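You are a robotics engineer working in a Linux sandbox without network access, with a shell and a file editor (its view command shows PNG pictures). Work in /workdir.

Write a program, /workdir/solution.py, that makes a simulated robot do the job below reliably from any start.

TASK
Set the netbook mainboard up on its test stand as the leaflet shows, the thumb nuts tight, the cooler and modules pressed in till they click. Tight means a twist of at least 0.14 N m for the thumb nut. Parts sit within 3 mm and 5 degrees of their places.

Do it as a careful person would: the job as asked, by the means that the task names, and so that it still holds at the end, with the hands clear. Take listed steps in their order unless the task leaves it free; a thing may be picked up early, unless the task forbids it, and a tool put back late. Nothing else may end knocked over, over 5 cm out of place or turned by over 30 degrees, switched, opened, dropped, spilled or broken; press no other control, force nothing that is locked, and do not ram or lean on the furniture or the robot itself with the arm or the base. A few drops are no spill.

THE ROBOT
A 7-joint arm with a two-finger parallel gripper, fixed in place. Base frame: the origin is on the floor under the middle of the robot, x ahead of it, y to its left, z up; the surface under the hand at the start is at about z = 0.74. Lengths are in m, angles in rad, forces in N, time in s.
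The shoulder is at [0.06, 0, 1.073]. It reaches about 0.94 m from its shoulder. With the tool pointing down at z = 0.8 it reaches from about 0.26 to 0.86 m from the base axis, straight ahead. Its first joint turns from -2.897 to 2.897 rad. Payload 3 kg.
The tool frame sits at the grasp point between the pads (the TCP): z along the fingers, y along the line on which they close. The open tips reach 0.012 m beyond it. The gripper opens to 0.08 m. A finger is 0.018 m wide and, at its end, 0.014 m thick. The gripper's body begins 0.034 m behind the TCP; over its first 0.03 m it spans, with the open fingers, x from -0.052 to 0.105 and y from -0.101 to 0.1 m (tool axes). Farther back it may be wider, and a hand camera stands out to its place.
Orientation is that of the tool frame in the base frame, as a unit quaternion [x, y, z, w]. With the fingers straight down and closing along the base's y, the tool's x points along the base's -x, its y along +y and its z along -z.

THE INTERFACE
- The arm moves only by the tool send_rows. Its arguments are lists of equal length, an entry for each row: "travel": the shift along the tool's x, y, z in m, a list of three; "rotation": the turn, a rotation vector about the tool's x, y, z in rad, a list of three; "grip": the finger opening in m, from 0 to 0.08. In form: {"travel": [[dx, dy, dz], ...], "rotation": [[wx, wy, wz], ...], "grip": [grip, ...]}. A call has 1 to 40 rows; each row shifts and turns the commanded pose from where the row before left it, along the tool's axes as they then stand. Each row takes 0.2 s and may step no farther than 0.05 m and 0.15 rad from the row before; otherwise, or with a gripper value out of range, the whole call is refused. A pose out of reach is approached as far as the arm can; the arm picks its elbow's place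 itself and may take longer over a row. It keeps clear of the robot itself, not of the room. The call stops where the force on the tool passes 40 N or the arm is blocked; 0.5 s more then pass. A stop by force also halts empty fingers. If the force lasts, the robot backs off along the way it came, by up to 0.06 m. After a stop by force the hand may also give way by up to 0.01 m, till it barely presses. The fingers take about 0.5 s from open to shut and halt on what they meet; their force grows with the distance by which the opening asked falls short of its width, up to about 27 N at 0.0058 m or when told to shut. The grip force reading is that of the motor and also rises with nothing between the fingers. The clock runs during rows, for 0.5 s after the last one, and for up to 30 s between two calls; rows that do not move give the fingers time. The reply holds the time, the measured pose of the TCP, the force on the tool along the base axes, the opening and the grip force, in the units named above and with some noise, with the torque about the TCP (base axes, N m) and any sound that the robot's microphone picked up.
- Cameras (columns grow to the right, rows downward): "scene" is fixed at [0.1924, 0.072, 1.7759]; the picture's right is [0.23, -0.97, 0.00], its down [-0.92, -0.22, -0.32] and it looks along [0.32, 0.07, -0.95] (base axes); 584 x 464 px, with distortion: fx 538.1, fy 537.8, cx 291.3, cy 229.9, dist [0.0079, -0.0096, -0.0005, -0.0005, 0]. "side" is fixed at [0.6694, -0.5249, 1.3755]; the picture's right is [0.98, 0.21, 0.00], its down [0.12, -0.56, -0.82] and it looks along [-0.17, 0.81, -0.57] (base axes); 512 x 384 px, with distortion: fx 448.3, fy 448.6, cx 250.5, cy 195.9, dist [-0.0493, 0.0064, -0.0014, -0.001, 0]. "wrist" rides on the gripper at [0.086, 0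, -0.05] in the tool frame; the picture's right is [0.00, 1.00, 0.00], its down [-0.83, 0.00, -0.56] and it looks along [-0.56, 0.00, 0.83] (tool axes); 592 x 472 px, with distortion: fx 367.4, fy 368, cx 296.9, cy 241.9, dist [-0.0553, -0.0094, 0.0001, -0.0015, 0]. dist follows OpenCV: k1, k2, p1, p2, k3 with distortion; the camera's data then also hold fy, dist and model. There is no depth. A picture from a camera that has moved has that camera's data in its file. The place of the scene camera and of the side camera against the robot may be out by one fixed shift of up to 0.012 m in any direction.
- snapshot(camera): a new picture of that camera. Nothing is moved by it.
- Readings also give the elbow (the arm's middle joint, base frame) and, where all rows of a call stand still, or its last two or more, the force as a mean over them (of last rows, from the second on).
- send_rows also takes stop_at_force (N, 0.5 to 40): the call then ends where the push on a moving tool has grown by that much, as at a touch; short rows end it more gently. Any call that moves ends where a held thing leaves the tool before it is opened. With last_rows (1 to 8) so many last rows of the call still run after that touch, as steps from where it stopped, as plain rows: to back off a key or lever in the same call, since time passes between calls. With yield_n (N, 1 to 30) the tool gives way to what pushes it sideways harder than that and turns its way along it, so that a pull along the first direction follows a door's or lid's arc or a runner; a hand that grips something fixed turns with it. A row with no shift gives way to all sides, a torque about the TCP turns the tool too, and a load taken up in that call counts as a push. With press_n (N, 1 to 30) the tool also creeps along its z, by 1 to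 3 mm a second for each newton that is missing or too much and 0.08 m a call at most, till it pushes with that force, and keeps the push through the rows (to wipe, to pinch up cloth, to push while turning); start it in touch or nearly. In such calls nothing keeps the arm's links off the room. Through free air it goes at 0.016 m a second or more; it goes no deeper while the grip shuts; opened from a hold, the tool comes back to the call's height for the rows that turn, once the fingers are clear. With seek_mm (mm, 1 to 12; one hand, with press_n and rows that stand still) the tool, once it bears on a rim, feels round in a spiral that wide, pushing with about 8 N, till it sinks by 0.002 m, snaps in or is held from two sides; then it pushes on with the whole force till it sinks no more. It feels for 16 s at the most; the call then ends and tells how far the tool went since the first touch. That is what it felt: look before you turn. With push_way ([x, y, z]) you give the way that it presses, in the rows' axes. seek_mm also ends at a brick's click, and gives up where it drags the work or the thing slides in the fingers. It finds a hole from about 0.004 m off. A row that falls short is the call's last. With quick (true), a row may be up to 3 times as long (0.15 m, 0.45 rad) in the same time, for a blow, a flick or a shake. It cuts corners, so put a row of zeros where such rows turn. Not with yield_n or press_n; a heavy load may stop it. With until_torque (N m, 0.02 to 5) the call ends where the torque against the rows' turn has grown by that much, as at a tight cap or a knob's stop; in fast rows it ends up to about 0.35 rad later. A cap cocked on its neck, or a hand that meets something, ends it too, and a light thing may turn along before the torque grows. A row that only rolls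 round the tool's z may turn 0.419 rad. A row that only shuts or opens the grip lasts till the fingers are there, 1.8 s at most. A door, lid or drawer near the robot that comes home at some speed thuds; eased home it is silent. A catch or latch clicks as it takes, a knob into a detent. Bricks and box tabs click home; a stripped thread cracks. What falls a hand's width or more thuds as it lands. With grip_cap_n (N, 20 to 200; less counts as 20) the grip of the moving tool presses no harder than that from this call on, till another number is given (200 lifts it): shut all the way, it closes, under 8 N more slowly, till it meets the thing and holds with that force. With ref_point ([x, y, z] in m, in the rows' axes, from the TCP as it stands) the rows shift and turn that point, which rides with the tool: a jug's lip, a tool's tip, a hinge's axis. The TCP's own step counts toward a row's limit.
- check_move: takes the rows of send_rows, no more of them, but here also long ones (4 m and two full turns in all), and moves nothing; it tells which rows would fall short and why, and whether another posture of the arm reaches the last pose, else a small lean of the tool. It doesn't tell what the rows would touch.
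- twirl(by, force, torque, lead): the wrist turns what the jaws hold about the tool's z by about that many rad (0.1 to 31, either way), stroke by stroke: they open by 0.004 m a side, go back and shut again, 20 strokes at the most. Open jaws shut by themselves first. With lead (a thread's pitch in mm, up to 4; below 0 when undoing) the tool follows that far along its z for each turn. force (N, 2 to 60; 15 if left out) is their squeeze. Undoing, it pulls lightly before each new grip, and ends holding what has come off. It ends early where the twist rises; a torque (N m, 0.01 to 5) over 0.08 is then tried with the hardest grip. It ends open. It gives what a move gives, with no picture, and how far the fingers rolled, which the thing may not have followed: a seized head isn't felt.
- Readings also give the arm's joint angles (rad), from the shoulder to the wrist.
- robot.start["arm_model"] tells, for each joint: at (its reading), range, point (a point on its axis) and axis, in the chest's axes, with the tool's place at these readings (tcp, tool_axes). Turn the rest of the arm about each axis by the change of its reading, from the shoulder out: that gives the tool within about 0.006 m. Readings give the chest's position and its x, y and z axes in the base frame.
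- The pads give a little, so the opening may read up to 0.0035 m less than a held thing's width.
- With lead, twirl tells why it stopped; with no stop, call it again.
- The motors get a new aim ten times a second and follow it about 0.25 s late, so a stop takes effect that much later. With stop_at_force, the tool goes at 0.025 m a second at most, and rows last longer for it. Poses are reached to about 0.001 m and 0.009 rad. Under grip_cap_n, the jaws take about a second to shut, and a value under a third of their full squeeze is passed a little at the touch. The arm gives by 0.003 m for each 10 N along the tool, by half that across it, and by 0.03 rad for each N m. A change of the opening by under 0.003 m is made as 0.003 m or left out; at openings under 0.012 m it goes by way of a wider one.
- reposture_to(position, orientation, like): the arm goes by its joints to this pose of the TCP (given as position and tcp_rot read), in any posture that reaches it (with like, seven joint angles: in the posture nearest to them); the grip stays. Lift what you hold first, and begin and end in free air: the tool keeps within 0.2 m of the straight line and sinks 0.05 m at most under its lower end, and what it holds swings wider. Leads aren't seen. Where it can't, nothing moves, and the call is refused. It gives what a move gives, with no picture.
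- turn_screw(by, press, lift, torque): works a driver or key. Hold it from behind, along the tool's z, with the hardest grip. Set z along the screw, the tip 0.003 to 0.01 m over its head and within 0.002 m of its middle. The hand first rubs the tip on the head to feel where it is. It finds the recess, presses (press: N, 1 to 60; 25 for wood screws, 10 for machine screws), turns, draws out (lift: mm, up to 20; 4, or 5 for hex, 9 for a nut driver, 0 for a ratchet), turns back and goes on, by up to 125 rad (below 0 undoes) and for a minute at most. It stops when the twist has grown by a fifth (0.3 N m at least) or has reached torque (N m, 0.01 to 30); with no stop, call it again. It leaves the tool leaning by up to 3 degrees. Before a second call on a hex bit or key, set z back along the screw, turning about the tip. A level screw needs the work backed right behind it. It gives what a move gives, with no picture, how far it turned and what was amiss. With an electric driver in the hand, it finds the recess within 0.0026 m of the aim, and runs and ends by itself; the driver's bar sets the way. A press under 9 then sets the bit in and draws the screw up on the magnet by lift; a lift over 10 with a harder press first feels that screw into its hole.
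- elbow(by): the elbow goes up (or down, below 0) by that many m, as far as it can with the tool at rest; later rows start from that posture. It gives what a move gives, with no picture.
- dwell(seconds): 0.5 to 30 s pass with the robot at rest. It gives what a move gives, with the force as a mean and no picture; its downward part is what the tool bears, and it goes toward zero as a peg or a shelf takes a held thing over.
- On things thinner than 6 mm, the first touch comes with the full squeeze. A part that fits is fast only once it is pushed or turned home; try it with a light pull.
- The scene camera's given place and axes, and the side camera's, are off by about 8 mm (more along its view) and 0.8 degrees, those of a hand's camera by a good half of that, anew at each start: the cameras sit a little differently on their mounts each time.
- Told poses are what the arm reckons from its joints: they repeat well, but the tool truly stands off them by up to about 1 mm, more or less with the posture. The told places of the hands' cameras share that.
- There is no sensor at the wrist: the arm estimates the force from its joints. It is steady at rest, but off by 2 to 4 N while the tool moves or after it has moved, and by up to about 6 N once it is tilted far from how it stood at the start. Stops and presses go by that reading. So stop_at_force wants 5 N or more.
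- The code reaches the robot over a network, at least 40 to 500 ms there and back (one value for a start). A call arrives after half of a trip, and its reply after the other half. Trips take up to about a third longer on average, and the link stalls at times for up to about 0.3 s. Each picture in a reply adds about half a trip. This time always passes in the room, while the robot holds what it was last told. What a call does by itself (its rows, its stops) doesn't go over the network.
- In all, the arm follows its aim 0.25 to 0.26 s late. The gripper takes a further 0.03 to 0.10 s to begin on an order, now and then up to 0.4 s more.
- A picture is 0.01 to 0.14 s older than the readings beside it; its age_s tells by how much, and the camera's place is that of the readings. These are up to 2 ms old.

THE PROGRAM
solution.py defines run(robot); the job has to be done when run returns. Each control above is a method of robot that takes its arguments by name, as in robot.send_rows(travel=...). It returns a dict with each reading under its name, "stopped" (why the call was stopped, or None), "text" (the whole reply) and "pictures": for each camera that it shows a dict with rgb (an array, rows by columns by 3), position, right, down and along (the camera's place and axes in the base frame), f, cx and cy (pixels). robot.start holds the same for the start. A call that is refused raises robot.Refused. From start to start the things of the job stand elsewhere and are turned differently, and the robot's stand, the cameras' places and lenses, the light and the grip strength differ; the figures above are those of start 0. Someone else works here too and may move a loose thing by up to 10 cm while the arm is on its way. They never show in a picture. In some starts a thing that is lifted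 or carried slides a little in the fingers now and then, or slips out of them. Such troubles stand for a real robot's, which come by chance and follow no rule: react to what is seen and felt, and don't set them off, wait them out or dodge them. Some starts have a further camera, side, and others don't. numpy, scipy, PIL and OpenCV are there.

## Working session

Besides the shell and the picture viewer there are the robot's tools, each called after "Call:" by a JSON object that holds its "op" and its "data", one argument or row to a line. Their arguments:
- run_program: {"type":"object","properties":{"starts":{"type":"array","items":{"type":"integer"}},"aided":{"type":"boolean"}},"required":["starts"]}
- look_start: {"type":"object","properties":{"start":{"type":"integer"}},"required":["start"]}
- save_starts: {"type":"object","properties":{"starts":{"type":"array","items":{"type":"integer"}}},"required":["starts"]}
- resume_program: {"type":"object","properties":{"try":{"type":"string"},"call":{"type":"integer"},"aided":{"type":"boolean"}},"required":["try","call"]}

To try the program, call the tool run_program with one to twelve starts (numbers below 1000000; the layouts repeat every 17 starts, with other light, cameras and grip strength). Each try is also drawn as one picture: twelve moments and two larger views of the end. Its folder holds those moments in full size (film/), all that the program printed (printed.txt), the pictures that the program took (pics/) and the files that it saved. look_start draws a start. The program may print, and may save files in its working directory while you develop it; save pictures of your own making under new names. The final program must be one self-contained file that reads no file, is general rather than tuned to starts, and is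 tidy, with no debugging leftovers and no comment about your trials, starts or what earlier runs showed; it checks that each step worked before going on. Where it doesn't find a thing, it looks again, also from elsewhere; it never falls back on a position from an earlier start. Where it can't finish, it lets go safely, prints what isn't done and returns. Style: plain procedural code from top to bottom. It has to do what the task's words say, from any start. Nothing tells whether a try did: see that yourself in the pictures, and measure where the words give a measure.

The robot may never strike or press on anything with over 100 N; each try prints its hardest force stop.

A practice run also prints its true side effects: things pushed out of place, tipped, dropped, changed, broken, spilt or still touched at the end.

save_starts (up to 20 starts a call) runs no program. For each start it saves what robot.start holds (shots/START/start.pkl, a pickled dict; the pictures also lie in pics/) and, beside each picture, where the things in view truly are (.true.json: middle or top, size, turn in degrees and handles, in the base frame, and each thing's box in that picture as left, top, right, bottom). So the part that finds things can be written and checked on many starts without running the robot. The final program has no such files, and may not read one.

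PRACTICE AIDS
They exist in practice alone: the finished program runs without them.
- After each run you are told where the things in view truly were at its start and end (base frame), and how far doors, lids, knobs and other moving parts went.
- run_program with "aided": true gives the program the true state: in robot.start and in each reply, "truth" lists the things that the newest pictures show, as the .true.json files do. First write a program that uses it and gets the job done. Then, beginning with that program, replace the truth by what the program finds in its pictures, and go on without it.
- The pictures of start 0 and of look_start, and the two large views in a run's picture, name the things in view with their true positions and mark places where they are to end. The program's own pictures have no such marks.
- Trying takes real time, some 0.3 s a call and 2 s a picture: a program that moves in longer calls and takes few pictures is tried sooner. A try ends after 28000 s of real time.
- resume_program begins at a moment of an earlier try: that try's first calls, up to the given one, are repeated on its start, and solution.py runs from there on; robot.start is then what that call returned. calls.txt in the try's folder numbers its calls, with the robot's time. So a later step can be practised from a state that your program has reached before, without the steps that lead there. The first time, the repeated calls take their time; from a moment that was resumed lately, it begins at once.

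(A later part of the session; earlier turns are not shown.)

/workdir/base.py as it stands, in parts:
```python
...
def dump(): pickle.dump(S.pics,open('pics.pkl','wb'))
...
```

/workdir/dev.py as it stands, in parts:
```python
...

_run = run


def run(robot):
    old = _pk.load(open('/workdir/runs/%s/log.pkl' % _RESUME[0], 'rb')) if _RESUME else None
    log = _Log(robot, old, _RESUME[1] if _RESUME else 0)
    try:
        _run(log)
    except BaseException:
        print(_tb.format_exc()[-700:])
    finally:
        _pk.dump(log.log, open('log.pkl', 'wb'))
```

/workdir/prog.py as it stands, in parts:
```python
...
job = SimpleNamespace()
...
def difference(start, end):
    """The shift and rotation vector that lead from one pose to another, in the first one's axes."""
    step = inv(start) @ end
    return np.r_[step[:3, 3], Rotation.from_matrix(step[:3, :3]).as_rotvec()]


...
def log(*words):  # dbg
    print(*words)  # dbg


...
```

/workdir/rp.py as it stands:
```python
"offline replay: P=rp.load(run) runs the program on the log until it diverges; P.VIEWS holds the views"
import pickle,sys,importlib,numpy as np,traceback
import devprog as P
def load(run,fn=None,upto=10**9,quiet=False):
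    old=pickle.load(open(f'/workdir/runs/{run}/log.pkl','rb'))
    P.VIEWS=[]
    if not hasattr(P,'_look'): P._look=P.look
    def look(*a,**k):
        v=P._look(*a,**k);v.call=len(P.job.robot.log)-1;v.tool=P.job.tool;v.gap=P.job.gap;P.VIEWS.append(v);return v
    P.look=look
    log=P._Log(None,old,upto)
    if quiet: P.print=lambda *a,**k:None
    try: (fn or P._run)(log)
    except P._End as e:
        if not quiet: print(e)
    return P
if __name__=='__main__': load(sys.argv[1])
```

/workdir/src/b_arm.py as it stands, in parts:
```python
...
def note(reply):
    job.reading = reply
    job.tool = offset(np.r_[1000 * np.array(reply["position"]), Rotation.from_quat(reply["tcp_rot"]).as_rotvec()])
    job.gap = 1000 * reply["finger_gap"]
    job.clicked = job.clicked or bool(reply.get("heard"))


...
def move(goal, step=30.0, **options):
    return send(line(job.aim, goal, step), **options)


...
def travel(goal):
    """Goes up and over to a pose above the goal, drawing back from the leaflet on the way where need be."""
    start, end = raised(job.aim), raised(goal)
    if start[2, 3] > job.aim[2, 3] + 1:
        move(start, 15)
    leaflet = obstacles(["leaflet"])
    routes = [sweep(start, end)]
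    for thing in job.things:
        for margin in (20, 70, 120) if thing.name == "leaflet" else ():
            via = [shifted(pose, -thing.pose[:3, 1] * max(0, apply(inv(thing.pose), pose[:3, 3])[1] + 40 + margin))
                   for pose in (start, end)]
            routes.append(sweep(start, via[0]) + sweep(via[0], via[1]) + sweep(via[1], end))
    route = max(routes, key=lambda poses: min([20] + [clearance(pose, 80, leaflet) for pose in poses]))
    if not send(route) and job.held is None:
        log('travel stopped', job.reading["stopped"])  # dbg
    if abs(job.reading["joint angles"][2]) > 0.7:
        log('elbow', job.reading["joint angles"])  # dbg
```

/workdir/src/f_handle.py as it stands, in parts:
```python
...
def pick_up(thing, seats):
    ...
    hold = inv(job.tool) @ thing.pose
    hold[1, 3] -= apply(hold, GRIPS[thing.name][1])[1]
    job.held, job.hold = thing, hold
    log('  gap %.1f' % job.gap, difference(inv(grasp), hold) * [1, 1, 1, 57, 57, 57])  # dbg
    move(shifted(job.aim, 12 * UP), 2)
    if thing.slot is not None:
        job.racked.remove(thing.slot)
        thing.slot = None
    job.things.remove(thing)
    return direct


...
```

```bash
cd /workdir && python3 - <<'E'
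s=open('src/f_handle.py').read()
s=s.replace("    job.things.remove(thing)\n","    job.things = [other for other in job.things if other is not thing]\n")
open('src/f_handle.py','w').write(s)
s=open('src/b_arm.py').read()
a=s.index('    if abs(job.reading["joint angles"][2]) > 0.7')
s=s[:a]+'''    if abs(job.reading["joint angles"][2]) > 0.3:
        before = job.reading["joint angles"], job.reading["t"], job.tool  # dbg
        note(job.robot.elbow(by=0.3))
        log('elbow', before[0], job.reading["joint angles"], round(job.reading["t"] - before[1], 1), difference(before[2], job.tool)[:3], job.reading["stopped"])  # dbg
        job.aim = job.tool
        move(route[-1])


'''
open('src/b_arm.py','w').write(s)
s=open('dev.py').read()
s=s.replace("_run = run\n","""_run = run
_print, _lines = print, []


def print(*a):
    _lines.append(' '.join(str(x) for x in a))

""").replace("print(_tb.format_exc()[-700:])","print(_tb.format_exc()[-900:])").replace("""        _pk.dump(log.log, open('log.pkl', 'wb'))""","""        _pk.dump(log.log, open('log.pkl', 'wb'))
        open('out.txt', 'w').write('\\n'.join(_lines) + '\\n')
        _print('\\n'.join([l[:150] for l in _lines if l.startswith(('the ', 'there ', 'no ', 'Not', 'The'))][-6:] + [_lines[-1][-200:]]))""")
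open('dev.py','w').write(s)
s=open('rp.py').read()
s=s.replace("if quiet: P.print=lambda *a,**k:None","P.print=(lambda *a,**k:None) if quiet else print")
open('rp.py','w').write(s)
E
./build; wc -l src/*
```

```text
   88 src/a_base.py
   83 src/a_shapes.py
  134 src/b_arm.py
  161 src/c_see.py
   94 src/d_stand.py
  111 src/e_survey.py
  177 src/f_handle.py
  104 src/g_steps.py
   15 src/z_run.py
  967 total
```

Call:
{"op": "run_program", "data": {
  "starts": [17]
}}

```text
start 17: the program ran to its end; ended at 391 s after 213 calls; force stops 0; side effects: none; picture: runs/014_start17/film.png
truly, at the start (base frame, m): nylon spacer middle [0.455, 0.442, 0.746], turned -36.0 degrees; nylon spacer middle [0.324, 0.21, 0.746], turned -6.0 degrees; nylon spacer middle [0.439, 0.067, 0.746], turned -104.0 degrees; nylon spacer middle [0.639, 0.295, 0.746], turned -164.0 degrees; netbook mainboard middle [0.296, 0.436, 0.769], turned -11.0 degrees; thumb nut middle [0.387, 0.205, 0.746], turned 34.0 degrees; thumb nut middle [0.675, -0.025, 0.746], turned -30.0 degrees; thumb nut middle [0.258, 0.234, 0.746], turned -161.0 degrees; thumb nut middle [0.63, -0.039, 0.746], turned 70.0 degrees; copper heat sink middle [0.839, 0.192, 0.751], turned 75.0 degrees; clip-on fan middle [0.676, 0.065, 0.747], turned -149.0 degrees; memory module middle [0.64, 0.198, 0.759], turned -126.0 degrees; memory module middle [0.619, 0.168, 0.759], turned -126.0 degrees; drive card middle [0.577, 0.153, 0.765], turned -36.0 degrees; radio card middle [0.619, 0.123, 0.759], turned -36.0 degrees; fault code display middle [0.556, 0.124, 0.761], turned -36.0 degrees
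truly, at the end (base frame, m): nylon spacer middle [0.474, 0.384, 0.754], turned -36.0 degrees; nylon spacer middle [0.415, 0.324, 0.754], turned -5.0 degrees; nylon spacer middle [0.509, 0.231, 0.754], turned -73.0 degrees; nylon spacer middle [0.568, 0.291, 0.754], turned -147.0 degrees; netbook mainboard middle [0.427, 0.339, 0.77], turned -52.0 degrees; thumb nut middle [0.387, 0.205, 0.746], turned 34.0 degrees; thumb nut middle [0.675, -0.025, 0.746], turned -30.0 degrees; thumb nut middle [0.258, 0.234, 0.746], turned -161.0 degrees; thumb nut middle [0.63, -0.039, 0.746], turned 70.0 degrees; copper heat sink middle [0.839, 0.192, 0.751], turned 75.0 degrees; clip-on fan middle [0.676, 0.065, 0.747], turned -149.0 degrees; memory module middle [0.64, 0.198, 0.759], turned -126.0 degrees; memory module middle [0.619, 0.168, 0.759], turned -126.0 degrees; drive card middle [0.577, 0.153, 0.765], turned -36.0 degrees; radio card middle [0.619, 0.123, 0.759], turned -36.0 degrees; fault code display middle [0.556, 0.124, 0.761], turned -36.0 degrees
the board slipped out of the fingers
no board was found
no board was found
no board was found
V(4.12.0) /io/opencv/modules/imgproc/src/imgwarp.cpp:1713: error: (-215:Assertion failed) dst.cols < SHRT_MAX && dst.rows < SHRT_MAX && src.cols < SHRT_MAX && src.rows < SHRT_MAX in function 'remap'
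```

```bash
cd /workdir && grep -v match runs/014_start17/out.txt | cut -c1-170 | head -80
```

```text
elbow [1.098, -0.415, -0.445, 2.512, -0.206, 1.014, 0.164] [0.78, -0.377, -0.143, 2.515, -0.061, 0.998, 0.047] 1.6 [-0.4  0.5  0.7] None
elbow [0.223, 0.206, 0.347, 2.267, -0.11, 0.681, -1.703] [0.223, 0.208, 0.347, 2.267, -0.112, 0.682, -1.7] 1.2 [0.  0.  0.3] None
elbow [0.255, 0.314, 0.325, 2.279, -0.183, 0.571, -1.639] [0.253, 0.312, 0.325, 2.281, -0.183, 0.571, -1.641] 1.2 [ 0.1  0.1 -0.2] None
elbow [0.047, 0.291, 0.579, 2.187, -0.236, 0.73, -3.128] [0.049, 0.291, 0.579, 2.187, -0.236, 0.73, -3.124] 1.1 [ 0.   0.1 -0. ] None
elbow [0.079, 0.379, 0.529, 2.232, -0.339, 0.6, -3.06] [0.464, 0.326, 0.152, 2.243, -0.091, 0.572, -3.232] 1.6 [ 0.2  0.5 -0.8] None
stand [487.7 303.3 748.5] -44.93 [ -1.3  -1.  -11.6  -3.2   4.5  -0.9] 12 46 0.4 0.9
elbow [0.817, -0.714, -0.339, 2.857, -0.258, 0.988, -0.084] [0.682, -0.691, -0.195, 2.862, -0.15, 0.969, -0.169] 1.3 [-0.1  0.2  0. ] None
elbow [0.536, -0.215, -0.595, 2.433, -0.157, 0.895, -0.74] [0.534, -0.218, -0.593, 2.436, -0.161, 0.892, -0.735] 1.2 [-0.   0.6  0.2] None
elbow [0.611, 0.375, -0.447, 1.763, 0.187, 1.044, -0.693] [0.611, 0.372, -0.447, 1.768, 0.188, 1.038, -0.695] 1.1 [0.4 0.1 0.3] None
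spacer t 78 call 53
elbow [0.799, 0.66, -0.356, 1.808, 0.323, 0.737, -0.248] [0.641, 0.632, -0.182, 1.817, 0.162, 0.714, -0.152] 1.5 [-0.1  0.5 -0.3] None
  sight spacer [ 0.8 -0.3 -0.   0.   0.  -0. ] fit 0.58
  grasp tilt 0.0 spin 0.05 open 24 direct True q [0.635, 0.628, -0.176, 1.822, 0.169, 0.703, -0.159]
  close [ 0.   0.1  0.1  0.   0.  -0.5] fit 0.60 tool [-0.5  0.4 -0.2]
  gap 12.1 [-0.5  0.2 -0.1  0.2  0.3 -0.3]
  hold near [-0.2  0.2 -0.2 -0.   0.7  0. ] 0.48 far [-4.7  0.  -9.4  0.  10.1 -0. ] 0.49
  lower (0, 0) err [-0.5  0.2] end [-0.1  0.2 -0.2] F [0.0, -0.1, 1.0] False
  seated [-0.1 -0.2  0.2 -0.1 -0.4 -0. ] fit 0.50
spacer t 119 call 73
  sight spacer [ 0.4 -0.2 -0.   0.   0.  -0. ] fit 0.57
  grasp tilt 0.1 spin 0.73 open 24 direct True q [0.695, 0.478, 0.136, 2.108, 0.007, 0.492, -0.771]
  close [ 0.2 -0.  -0.1  0.   0.  -0.3] fit 0.45 tool [-0.2 -0.1  0.5]
  gap 12.2 [-0.  -0.   0.2 -0.1  0.1 -0.6]
  hold near [-0.1 -0.3 -0.1  0.   0.6 -0. ] 0.32 far [ 2.7 -0.4 -2.   0.   2.7 -0.1] 0.35
  lower (0, 0) err [ 0.3 -0.1] end [ 0.5  0.4 -0.5] F [0.1, -1.1, 1.0] True
  seated [ 0.4 -0.2  0.   0.2 -0.2  0. ] fit 0.49
spacer t 153 call 92
  sight spacer [ 0.2 -0.2  0.   0.   0.  -0. ] fit 0.60
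  grasp tilt 0.0 spin 0.09 open 24 direct True q [0.396, 0.065, -0.213, 2.78, 0.047, 0.295, -0.12]
  close [ 0.  -0.1 -0.   0.   0.  -0.3] fit 0.57 tool [ 0.6  0.8 -0.4]
  gap 12.1 [ 0.7 -0.4 -0.5  0.2  0.1 -0.3]
  hold near [-0.1 -0.1 -0.1  0.   0.4  0. ] 0.54 far [ 0.1 -0.1 -0.4  0.   1.9  0. ] 0.55
  lower (0, 0) err [0.2 0.2] end [ 0.3  0.1 -0.4] F [-0.8, -0.8, 4.2] False
  seated [-0.2 -0.   0.3 -0.1 -0.4 -0. ] fit 0.52
spacer t 190 call 111
  sight spacer [ 0.  -0.3 -0.   0.   0.  -0. ] fit 0.55
  grasp tilt 0.0 spin 0.12 open 24 direct True q [0.651, -0.03, 0.019, 2.92, 0.002, 0.25, -0.119]
  close [ 0.2  0.1 -0.3  0.   0.  -0.1] fit 0.59 tool [-0.1 -0.2 -0.5]
  gap 12.2 [ 0.2 -0.  -0.8 -0.  -0.1 -0.2]
  hold near [-0.  -0.1 -0.6  0.   0.3 -0. ] 0.51 far [ 0.5 -0.1 -1.1  0.   1.5 -0. ] 0.52
  lower (0, 0) err [-0.1 -0.4] end [ 0.3 -0.1 -0.1] F [-0.8, -0.7, 3.4] False
  seated [-0.3 -0.3  0.2  0.1 -0.3  0. ] fit 0.51
board t 224 call 130
  sight board [ 0.5  0.5 -0.2  0.   0.   0.1] fit 0.53
  grasp tilt 0.0 spin 0.35 open 48 direct True q [0.853, 0.302, 0.175, 2.393, -0.136, 0.454, -0.25]
  close [ 0.2 -0.   0.   0.   0.   0. ] fit 0.49 tool [-0.6 -0.5 -0.6]
  gap 41.2 [ 0.  -0.6 -0.2 -0.1 -0.2  0.1]
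the board slipped out of the fingers
elbow [0.518, -0.216, -0.581, 2.443, -0.152, 0.885, -0.744] [0.517, -0.22, -0.579, 2.445, -0.155, 0.883, -0.738] 1.2 [-0.2  0.6 -0. ] None
elbow [0.641, 0.391, -0.483, 1.745, 0.202, 1.063, -0.698] [0.641, 0.389, -0.483, 1.749, 0.202, 1.059, -0.7] 1.2 [0.2 0.4 0.3] None
no board was found
elbow [0.789, -0.435, -0.431, 2.585, -0.211, 0.965, -1.573] [0.449, -0.4, -0.098, 2.59, -0.045, 0.946, -1.702] 1.5 [-0.7 -0.   0. ] None
elbow [0.271, 0.091, -0.36, 2.061, 0.038, 1.0, -2.194] [0.271, 0.091, -0.36, 2.061, 0.038, 1.0, -2.194] 1.1 [ 0.  0. -0.] None
no board was found
elbow [0.384, 0.824, -0.368, 0.969, 0.276, 1.391, -2.306] [0.209, 0.794, -0.049, 0.977, 0.038, 1.368, -2.22] 1.6 [0.2 0.2 0.2] None
no board was found
elbow [0.745, 0.691, 0.461, 1.225, -0.3, 1.295, -2.991] [0.902, 0.656, 0.222, 1.229, -0.141, 1.274, -3.067] 1.5 [ 0.1  0.2 -0.3] None
elbow [0.892, -0.093, 0.365, 2.274, 0.037, 0.951, -3.447] [0.892, -0.091, 0.365, 2.272, 0.035, 0.953, -3.447] 1.1 [0.3 0.5 0.1] None
elbow [0.059, -0.639, 0.688, 2.653, 0.454, 1.059, 1.004] [0.578, -0.508, 0.19, 2.672, 0.115, 0.976, 1.272] 1.7 [-0.2 -0.1  0.1] None
^^^^^^^^^^^^^^^^^^^^^^^^^^^^^^^^^^^^^^^^^^^^^^^^^^^^^^^^^^^^^^^^^^^^^^^^^^^^^^^^^^^^^^^^^^^
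  File "solution.py", line 460, in locate
    views = [view for view in views if len(outline(view, shape, pose, 6)[0]) > 3]
                                           ~~~~~~~^^^^^^^^^^^^^^^^^^^^^^
  File "solution.py", line 392, in outline
    seen = sample(view.free, project(view, apply(pose, points))[None])[0] > 0.99
           ~~~~~~^^^^^^^^^^^^^^^^^^^^^^^^^^^^^^^^^^^^^^^^^^^^^^^^^^^^^
  File "solution.py", line 341, in sample
    return cv2.remap(image, pixels.astype(np.float32), None, cv2.INTER_LINEAR)
           ~~~~~~~~~^^^^^^^^^^^^^^^^^^^^^^^^^^^^^^^^^^^^^^^^^^^^^^^^^^^^^^^^^^
cv2.error: OpenCV(4.12.0) /io/opencv/modules/imgproc/src/imgwarp.cpp:1713: error: (-215:Assertion failed) dst.cols < SHRT_MAX && dst.rows < SHRT_MAX && src.cols < SHRT_MA
```

View /workdir/runs/014_start17/film.png

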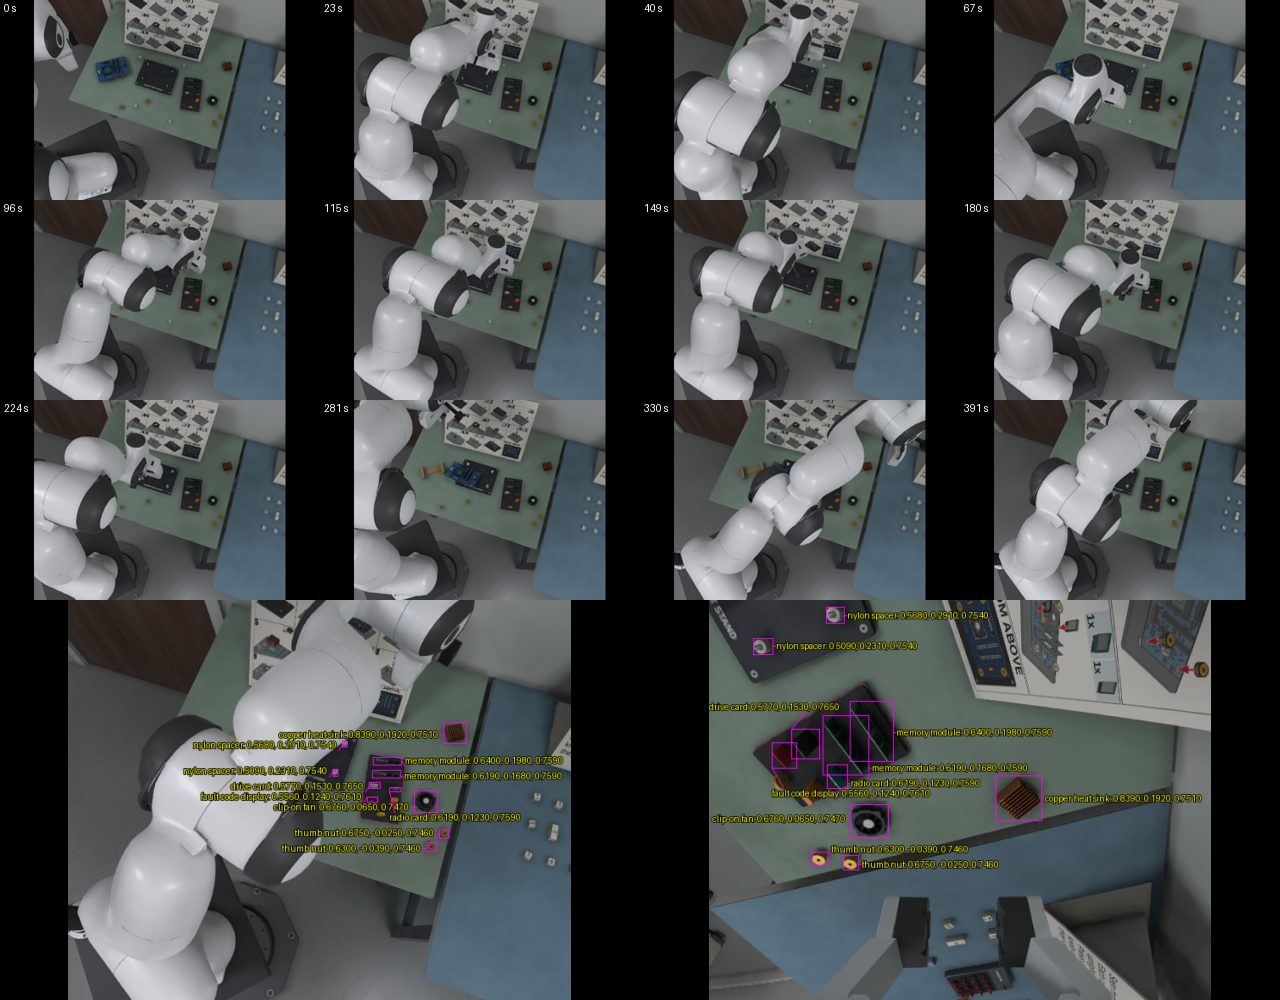

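```bash
cd /workdir && ls -la . src runs && cat build dev.py
```

```text
.:
total 272
drwxr-xr-x  9 agent agent  4096 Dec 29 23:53 .
drwxr-xr-x 22 root  root   4096 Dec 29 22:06 ..
drwxr-xr-x  2 agent agent  4096 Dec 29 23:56 __pycache__
-rw-r--r--  1 agent agent  7853 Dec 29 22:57 ba1.pkl
-rw-r--r--  1 agent agent  2440 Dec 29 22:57 ba1.py
-rw-r--r--  1 agent agent  3421 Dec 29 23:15 base.py
-rwxr-xr-x  1 agent agent   337 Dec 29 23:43 build
-rw-r--r--  1 agent agent  2034 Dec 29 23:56 dev.py
-rw-r--r--  1 agent agent 46724 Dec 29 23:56 devprog.py
-rw-r--r--  1 agent agent   703 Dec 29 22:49 geo.py
-rw-r--r--  1 agent agent   992 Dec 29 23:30 lay.py
-rw-r--r--  1 agent agent  1455 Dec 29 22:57 m1.py
-rw-r--r--  1 agent agent   666 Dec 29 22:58 m2.py
-rw-r--r--  1 agent agent  3169 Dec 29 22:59 m3.py
-rw-r--r--  1 agent agent  1439 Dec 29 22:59 m4.py
-rw-r--r--  1 agent agent   767 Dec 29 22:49 mont.py
drwxr-xr-x  2 agent agent  4096 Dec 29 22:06 pics
-rw-r--r--  1 agent agent 44690 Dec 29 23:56 prog.py
-rw-r--r--  1 agent agent   722 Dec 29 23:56 rp.py
drwxr-xr-x 16 agent agent  4096 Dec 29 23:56 runs
drwxr-xr-x 19 agent agent  4096 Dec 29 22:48 shots
-rw-r--r--  1 agent agent 46724 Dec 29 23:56 solution.py
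drwxr-xr-x  2 agent agent  4096 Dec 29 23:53 src
drwxr-xr-x  3 agent agent  4096 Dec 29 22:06 start0
-rw-r--r--  1 agent agent  1081 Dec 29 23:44 t1.py
-rw-r--r--  1 agent agent   480 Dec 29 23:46 t2.py
-rw-r--r--  1 agent agent  2744 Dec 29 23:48 t3.py
-rw-r--r--  1 agent agent  1619 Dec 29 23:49 t4.py
-rw-r--r--  1 agent agent   512 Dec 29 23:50 t5.py
-rw-r--r--  1 agent agent   913 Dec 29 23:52 t6.py
-rw-r--r--  1 agent agent   834 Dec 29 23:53 t7.py
drwxr-xr-x  2 agent agent  4096 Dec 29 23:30 tmp
-rw-r--r--  1 agent agent  3777 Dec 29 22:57 vis.py

runs:
total 64
drwxr-xr-x 16 agent agent 4096 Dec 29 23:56 .
drwxr-xr-x  9 agent agent 4096 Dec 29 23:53 ..
drwxr-xr-x  3 agent agent 4096 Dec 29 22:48 002_start1
drwxr-xr-x  4 agent agent 4096 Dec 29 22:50 003_start0
drwxr-xr-x  4 agent agent 4096 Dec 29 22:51 004_start0
drwxr-xr-x  4 agent agent 4096 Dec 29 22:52 005_start0
drwxr-xr-x  4 agent agent 4096 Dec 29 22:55 006_start0
drwxr-xr-x  4 agent agent 4096 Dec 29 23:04 007_start0
drwxr-xr-x  4 agent agent 4096 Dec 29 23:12 008_start0
drwxr-xr-x  4 agent agent 4096 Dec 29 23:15 009_start0
drwxr-xr-x  4 agent agent 4096 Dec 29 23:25 010_start0
drwxr-xr-x  4 agent agent 4096 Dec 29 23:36 011_start15
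drwxr-xr-x  4 agent agent 4096 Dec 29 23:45 012_start17
drwxr-xr-x  4 agent agent 4096 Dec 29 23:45 012_start21
drwxr-xr-x  4 agent agent 4096 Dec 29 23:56 013_start17
drwxr-xr-x  4 agent agent 4096 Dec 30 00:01 014_start17

src:
total 80
drwxr-xr-x 2 agent agent 4096 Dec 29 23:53 .
drwxr-xr-x 9 agent agent 4096 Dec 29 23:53 ..
-rw-r--r-- 1 agent agent 2418 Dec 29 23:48 a_base.py
-rw-r--r-- 1 agent agent 4193 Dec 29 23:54 a_shapes.py
-rw-r--r-- 1 agent agent 6452 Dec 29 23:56 b_arm.py
-rw-r--r-- 1 agent agent 8262 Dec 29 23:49 c_see.py
-rw-r--r-- 1 agent agent 4936 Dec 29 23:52 d_stand.py
-rw-r--r-- 1 agent agent 5306 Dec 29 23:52 e_survey.py
-rw-r--r-- 1 agent agent 8382 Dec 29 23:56 f_handle.py
-rw-r--r-- 1 agent agent 4286 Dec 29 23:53 g_steps.py
-rw-r--r-- 1 agent agent  455 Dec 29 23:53 z_run.py
#!/bin/bash
# ./build [final | RUN CALL]
cd /workdir; cat src/*.py > prog.py
if [ "$1" = final ]; then grep -v '# dbg$' prog.py > solution.py; else cat prog.py dev.py > solution.py; fi
if [ -n "$2" ]; then sed -i "s/^_RESUME = None/_RESUME = ('$1', $2)/" solution.py; fi
cat prog.py dev.py > devprog.py
python3 -m py_compile solution.py


# ---- development tail
import pickle as _pk, os as _os, traceback as _tb
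np.set_printoptions(precision=1, suppress=True, linewidth=200)
_RESUME = None


def _pack(r):
    r = dict(r)
    if r.get('pictures'):
        r['pictures'] = {c: dict(p, rgb=cv2.imencode('.png', p['rgb'])[1]) for c, p in r['pictures'].items()}
    return r


def _unpack(r):
    r = dict(r)
    if r.get('pictures'):
        r['pictures'] = {c: dict(p, rgb=cv2.imdecode(p['rgb'], 1)) for c, p in r['pictures'].items()}
    return r


class _End(BaseException):
    pass


class _Log:
    def __init__(self, robot, old=None, upto=0):
        self.r, self.old, self.upto = robot, old, upto
        self.start = _unpack(old[0][2]) if old else robot.start
        self.log = [('start', {}, _pack(self.start))]
        self.Refused = robot.Refused if robot else RuntimeError

    def __getattr__(self, name):
        def call(**kw):
            n = len(self.log)
            if self.old and n <= self.upto:
                if n >= len(self.old) or self.old[n][0] != name:
                    raise _End('replay diverged at call %d' % n)
                self.log.append(self.old[n])
                return _unpack(self.old[n][2])
            if self.r is None:
                raise _End('end of log')
            r = getattr(self.r, name)(**kw)
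            self.log.append((name, kw, _pack(r)))
            return r
        return call


_run = run
_print, _lines = print, []


def print(*a):
    _lines.append(' '.join(str(x) for x in a))



def run(robot):
    old = _pk.load(open('/workdir/runs/%s/log.pkl' % _RESUME[0], 'rb')) if _RESUME else None
    log = _Log(robot, old, _RESUME[1] if _RESUME else 0)
    try:
        _run(log)
    except BaseException:
        print(_tb.format_exc()[-900:])
    finally:
        _pk.dump(log.log, open('log.pkl', 'wb'))
        open('out.txt', 'w').write('\n'.join(_lines) + '\n')
        _print('\n'.join([l[:150] for l in _lines if l.startswith(('the ', 'there ', 'no ', 'Not', 'The'))][-6:] + [_lines[-1][-200:]]))
```

```bash
cd /workdir && cat src/a_base.py src/a_shapes.py src/b_arm.py
```

```text
"""Sets the netbook mainboard up on its test stand. Lengths are in mm, angles in rad."""
from types import SimpleNamespace

import cv2
import numpy as np
from numpy import pi
from numpy.linalg import inv, norm
from scipy.optimize import least_squares
from scipy.spatial.transform import Rotation

UP = np.array([0.0, 0.0, 1.0])
SHOULDER = np.array([60.0, 0.0, 1073.0])
TABLE_HEIGHT = 740.0
PLATE_HEIGHT = 8.0

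job = SimpleNamespace()


class Trouble(Exception):
    """A step did not work out."""


# ---------------------------------------------------------------- geometry

def frame(x=0.0, y=0.0, z=0.0, yaw=0.0, pitch=0.0, roll=0.0):
    pose = np.eye(4)
    pose[:3, :3] = Rotation.from_euler("ZYX", [yaw, pitch, roll]).as_matrix()
    pose[:3, 3] = x, y, z
    return pose


def offset(values):
    """A pose from a shift and a rotation vector."""
    pose = np.eye(4)
    pose[:3, :3] = Rotation.from_rotvec(values[3:]).as_matrix()
    pose[:3, 3] = values[:3]
    return pose


def difference(start, end):
    """The shift and rotation vector that lead from one pose to another, in the first one's axes."""
    step = inv(start) @ end
    return np.r_[step[:3, 3], Rotation.from_matrix(step[:3, :3]).as_rotvec()]


def shifted(pose, shift):
    pose = pose.copy()
    pose[:3, 3] += shift
    return pose


def apply(pose, points):
    return np.asarray(points, float) @ pose[:3, :3].T + pose[:3, 3]


def unit(vector):
    return vector / (norm(vector, axis=-1, keepdims=True) + 1e-12)


def wrap(angle, middle=0.0):
    return (angle - middle + pi) % (2 * pi) - pi + middle


def heading(pose):
    """The yaw of a part or of the hand, read from its y axis."""
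    return np.arctan2(-pose[0, 1], pose[1, 1])


def bearing(point):
    return np.arctan2(point[1] - SHOULDER[1], point[0] - SHOULDER[0])


def hand_pose(point, yaw, tilt=0.0):
    """Fingers down and the camera looking along yaw; a positive tilt lowers the camera."""
    return frame(*point, yaw=yaw, pitch=pi - tilt)


def box(x, y, width, depth, bottom, top):
    return np.array([[x + i * width / 2, y + j * depth / 2, z]
                     for z in (bottom, top) for i, j in ((-1, -1), (1, -1), (1, 1), (-1, 1))], float)


def cylinder(x, y, radius, bottom, top):
    angles = np.arange(32) * pi / 16
    return np.array([[x + radius * np.cos(a), y + radius * np.sin(a), z]
                     for z in (bottom, top) for a in angles])


def upright(x, width, front, back, bottom, top):
    return box(x, (front + back) / 2, width, back - front, bottom, top)


def card(height):
    return [upright(0, 22, -0.6, 0.6, 0, height), upright(0, 18.5, -2.4, -0.6, 9, height - 2.5)]


# ---------------------------------------------------------------- the things, each as convex pieces

STUDS = [(-66, -42), (66, -42), (-66, 42), (66, 42)]
SHAPES = {
    "spacer": [cylinder(0, 0, 6.5, 0.3, 12), cylinder(0, 0, 6.5, 12, 12), cylinder(0, 0, 2.75, 12, 12)],
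    "nut": [cylinder(0, 0, 10, 4.7, 13), cylinder(0, 0, 10, 13, 13), cylinder(0, 0, 2.4, 13, 13)],
    "heat sink": [box(0, 0, 40, 40, 0, 22)] + [box(0, y, 40, 2, 22, 22) for y in np.linspace(-19, 19, 9)],
    "fan": [box(0, 0, 40, 40, 5, 15), cylinder(0, 0, 18.7, 15, 15), cylinder(0, 0, 7.15, 15, 15)]
           + [apply(frame(yaw=k * pi / 2), box(22.5, 0, 0, 16, 0, 13)) for k in range(4)],
    "board": [box(0, 0, 156, 108, -2, 0), box(-24, 0, 45, 45, 0, 7), box(14, 12, 6, 72.4, 0, 6),
              box(35, 12, 6, 72.4, 0, 6), box(-24, 43, 25.2, 6.4, 0, 6), box(-24, -43, 25.2, 6.4, 0, 6),
              box(24, -44, 25.2, 6.4, 0, 6), box(-66, 0, 9.2, 14.5, 0, 6), box(60, 0, 8.8, 16, 0, 11)]
             + [cylinder(x, y, 6, 0, 0) for x, y in STUDS],
    "memory module": [upright(0, 67.6, -0.6, 0.6, 0, 30)],
    "drive card": card(42),
    "radio card": card(30),
    "fault display": card(34),
    "boot stick": [upright(0, 16, -3.5, 3.5, 12, 46), upright(0, 12, -2.25, 2.25, 0, 12)],
    "clock battery": [apply(frame(z=18, roll=pi / 2), cylinder(0, 0, 10.4, -2.4, 2.4)), upright(0, 10, -1.5, 1.5, 0, 8)],
    "rack": [box(0, 0, 92, 170, 0, 10)],
    "leaflet": [apply(frame(y=-40, roll=pi / 3), box(0, 50, 420, 100, 0, 0))],
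    "rest": [box(0, 0, 156, 108, -24, -2)],
    "stand": [box(0, 0, 189, 149, -8, 0)] + [cylinder(x, y + 5, 2.5, 0, 20.4) for x, y in STUDS],
}
RACK_SLOTS = [("memory module", 0, 34), ("memory module", 0, 70), ("drive card", -26, -2), ("radio card", 26, -2),
              ("fault display", -26, -38), ("boot stick", 26, -38), ("clock battery", 0, -72)]

# Where the fingers take a part: its width between them, the grasp point, and the hand's yaws against the part.
ROUND, SQUARE, EDGEWISE = np.arange(24) * pi / 12, np.arange(4) * pi / 2, (pi / 2, -pi / 2)
GRIPS = {
    "spacer": (12.5, (0, 0, 15), ROUND),
    "nut": (19.6, (0, 0, 18.5), ROUND),
    "board": (41.5, (17, 0, 15), EDGEWISE),
    "heat sink": (40, (0, 0, 22), SQUARE),
    "fan": (45, (0, 0, 16), SQUARE),
    "memory module": (67.6, (0, 0, 25), EDGEWISE),
    "drive card": (22, (0, 0, 34), EDGEWISE),
    "radio card": (22, (0, 0, 25), EDGEWISE),
    "fault display": (22, (0, 0, 27), EDGEWISE),
    "boot stick": (16, (0, 0, 37), EDGEWISE),
    "clock battery": (20.5, (0, 0, 22), EDGEWISE),
}

# The parts that click in, in the leaflet's order: their places on the board and the turns that look alike.
PRESSED = [
    ("heat sink", frame(-24, 0, 1.5), (0, pi)),
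    ("fan", frame(-24, 0, 18.5), SQUARE),
    ("memory module", frame(14, 12, 0, pi / 2), (0,)),
    ("memory module", frame(35, 12, 0, pi / 2), (0,)),
    ("drive card", frame(-24, 43, 0), (0,)),
    ("radio card", frame(-24, -43, 0), (0,)),
    ("fault display", frame(24, -44, 0), (0,)),
    ("boot stick", frame(60, 0, 0, pi / 2), (0,)),
    ("clock battery", frame(-66, 0, 0, pi / 2), (0,)),
]


def new_thing(name, pose, fitted=False, slot=None):
    return SimpleNamespace(name=name, pose=pose, fitted=fitted, slot=slot)


def skeleton(name):
    """Points along the edges of a thing, for judging the room around it."""
    if name == "leaflet":
        x, along = np.meshgrid(np.arange(-215, 216, 10), np.arange(0, 330, 10))
        return apply(frame(y=-40, roll=pi / 3), np.c_[x.ravel(), along.ravel(), 0 * x.ravel()])
    rings = [ring for piece in SHAPES[name] for ring in piece.reshape(2, -1, 3)]
    points = np.vstack([np.linspace(a, b, int(norm(b - a) / 3) + 2) for ring in rings
                        for a, b in zip(ring, np.roll(ring, 1, axis=0))])
    return points[np.unique(np.round(points / 2), axis=0, return_index=True)[1]]


SKELETONS = {name: skeleton(name) for name in SHAPES}


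# ---------------------------------------------------------------- moving the arm

def note(reply):
    job.reading = reply
    job.tool = offset(np.r_[1000 * np.array(reply["position"]), Rotation.from_quat(reply["tcp_rot"]).as_rotvec()])
    job.gap = 1000 * reply["finger_gap"]
    job.clicked = job.clicked or bool(reply.get("heard"))


def send(poses, loaded=False, **options):
    """Runs the tool through the poses, one to a row. Tells whether it got through unstopped."""
    for first in range(0, len(poses), 40):
        batch = poses[first:first + 40]
        rows = np.array([difference(a, b) for a, b in zip([job.aim] + batch, batch)])
        note(job.robot.send_rows(travel=(rows[:, :3] / 1000).tolist(), rotation=rows[:, 3:].tolist(),
                                 grip=[job.opening / 1000] * len(rows), **options))
        job.aim = batch[-1]
        if job.reading["stopped"]:
            job.aim = job.tool
            return False
    if not loaded:
        # The joints stick a little, so one reading corrects the commanded pose only in part.
        error = difference(job.aim, job.tool)
        job.aim = job.aim @ offset(error * (1.0 if norm(error[:3]) > 2.5 else 0.25))
    return True


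def line(start, goal, step):
    change = difference(start, goal)
    count = int(max(norm(change[:3]) / step, norm(change[3:]) / 0.13)) + 1
    return [start @ offset(change * (k + 1) / count) for k in range(count)]


def move(goal, step=30.0, **options):
    return send(line(job.aim, goal, step), **options)


def set_fingers(opening):
    job.opening = opening
    send([job.aim], loaded=True)


def comfort(pose):
    """How far the joints stay from their limits with the elbow upright; below 0 is out of reach."""
    axis = pose[:3, 2]
    flange = pose[:3, 3] - 207 * axis - SHOULDER
    outward = unit(flange * [1, 1, 0])
    link = unit(outward - axis * (outward @ axis))
    for _ in range(4):
        wrist = flange - 88 * link
        span = norm(wrist)
        outward = unit(wrist * [1, 1, 0])
        bend = np.arccos(np.clip((392.8 ** 2 + span ** 2 - 326.6 ** 2) / (2 * 392.8 * span), -1, 1))
        dip = np.arctan2(-wrist[2], wrist @ outward) + bend + 0.2116
        forearm = outward * np.cos(dip) - UP * np.sin(dip)
        link = unit(forearm - axis * (forearm @ axis))
        link = link if link @ outward > 0 else -link
    roll = np.arccos(np.clip(np.cross(link, axis) @ np.cross(UP, outward), -1, 1))
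    pitch = np.arctan2(forearm @ link, forearm @ axis)
    spin = wrap(np.arctan2(link @ pose[:3, 1], -link @ pose[:3, 0]), -0.785)
    return min((716 - span) / 60, (span - 222) / 60, 0.9 - roll, pitch + 0.35, spin + 3.58, 1.98 - spin)


def stance(pose):
    """A hand pose as place, lean and spin, of which the spin follows the last joint."""
    lean = np.cross(-UP, pose[:3, 2])
    lean = unit(lean) * np.arcsin(min(norm(lean), 1.0))
    yaw = heading(offset(np.r_[0, 0, 0, -lean]) @ pose)
    return np.r_[pose[:3, 3], lean, wrap(yaw - bearing(pose[:3, 3]), 0.785)]


def sweep(start, goal):
    """Poses along a line that keeps off the robot's base and turns the hand the way its joint allows."""
    first, last = stance(start), stance(goal)
    nearest = min(340, norm((first[:3] - SHOULDER)[:2]), norm((last[:3] - SHOULDER)[:2]))
    turn = abs(last[6] - first[6]) + abs(wrap(bearing(last) - bearing(first))) + norm(last[3:6] - first[3:6])
    count = int(max(norm(last[:3] - first[:3]) / 40, turn / 0.13)) + 1
    poses = [start]
    for k in range(1, count + 1):
        now = first + (last - first) * k / count
        radial = (now[:3] - SHOULDER) * [1, 1, 0]
        point = now[:3] + unit(radial) * max(0, nearest - norm(radial))
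        pose = offset(np.r_[point, now[3:6]]) @ hand_pose((0, 0, 0), now[6] + bearing(point))
        poses += line(poses[-1], pose, 48)
    return poses[1:]


def obstacles(names=None, without=None):
    return np.vstack([np.zeros((0, 3))] + [apply(thing.pose, SKELETONS[thing.name]) for thing in job.things
                                           if thing is not without and (names is None or thing.name in names)])


def clearance(pose, opening, points):
    """The least distance between the points and the hand, taken as boxes that reach back up the arm."""
    x, y, z = apply(inv(pose), points).T
    finger = (-9.5, 9.5, opening / 2, opening / 2 + 15 + 0.75 * np.clip(-6 - z, 0, 16), 12.2)
    least = 99.0
    for x0, x1, y0, y1, front in (finger, (-24, 24, -1, 102, -34), (-33, 33, -1, 102, -55), (-53, 0, -1, 25, -42),
                                  (74, 111, -1, 15, -42), (0, 90, -1, 8, -62), (-50, 85, -1, 70, -105)):
        gaps = np.stack([np.maximum(x0 - x, x - x1), np.maximum(y0 - abs(y), abs(y) - y1), z - front])
        least = (norm(np.maximum(gaps, 0), axis=0) + np.minimum(gaps.max(0), 0)).min(initial=least)
    return least


def raised(pose):
    """The pose lifted to where the hand and its load pass over everything but the leaflet."""
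    load = np.zeros((1, 3)) if job.held is None else apply(job.hold, SKELETONS[job.held.name])
    lowest = min(apply(pose, load)[:, 2].min(), pose[2, 3] - 15)
    return shifted(pose, UP * max(0, job.table + 78 - lowest))


def travel(goal):
    """Goes up and over to a pose above the goal, drawing back from the leaflet on the way where need be."""
    start, end = raised(job.aim), raised(goal)
    if start[2, 3] > job.aim[2, 3] + 1:
        move(start, 15)
    leaflet = obstacles(["leaflet"])
    routes = [sweep(start, end)]
    for thing in job.things:
        for margin in (20, 70, 120) if thing.name == "leaflet" else ():
            via = [shifted(pose, -thing.pose[:3, 1] * max(0, apply(inv(thing.pose), pose[:3, 3])[1] + 40 + margin))
                   for pose in (start, end)]
            routes.append(sweep(start, via[0]) + sweep(via[0], via[1]) + sweep(via[1], end))
    route = max(routes, key=lambda poses: min([20] + [clearance(pose, 80, leaflet) for pose in poses]))
    if not send(route) and job.held is None:
        log('travel stopped', job.reading["stopped"])  # dbg
    if abs(job.reading["joint angles"][2]) > 0.3:
        before = job.reading["joint angles"], job.reading["t"], job.tool  # dbg
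        note(job.robot.elbow(by=0.3))
        log('elbow', before[0], job.reading["joint angles"], round(job.reading["t"] - before[1], 1), difference(before[2], job.tool)[:3], job.reading["stopped"])  # dbg
        job.aim = job.tool
        move(route[-1])
```

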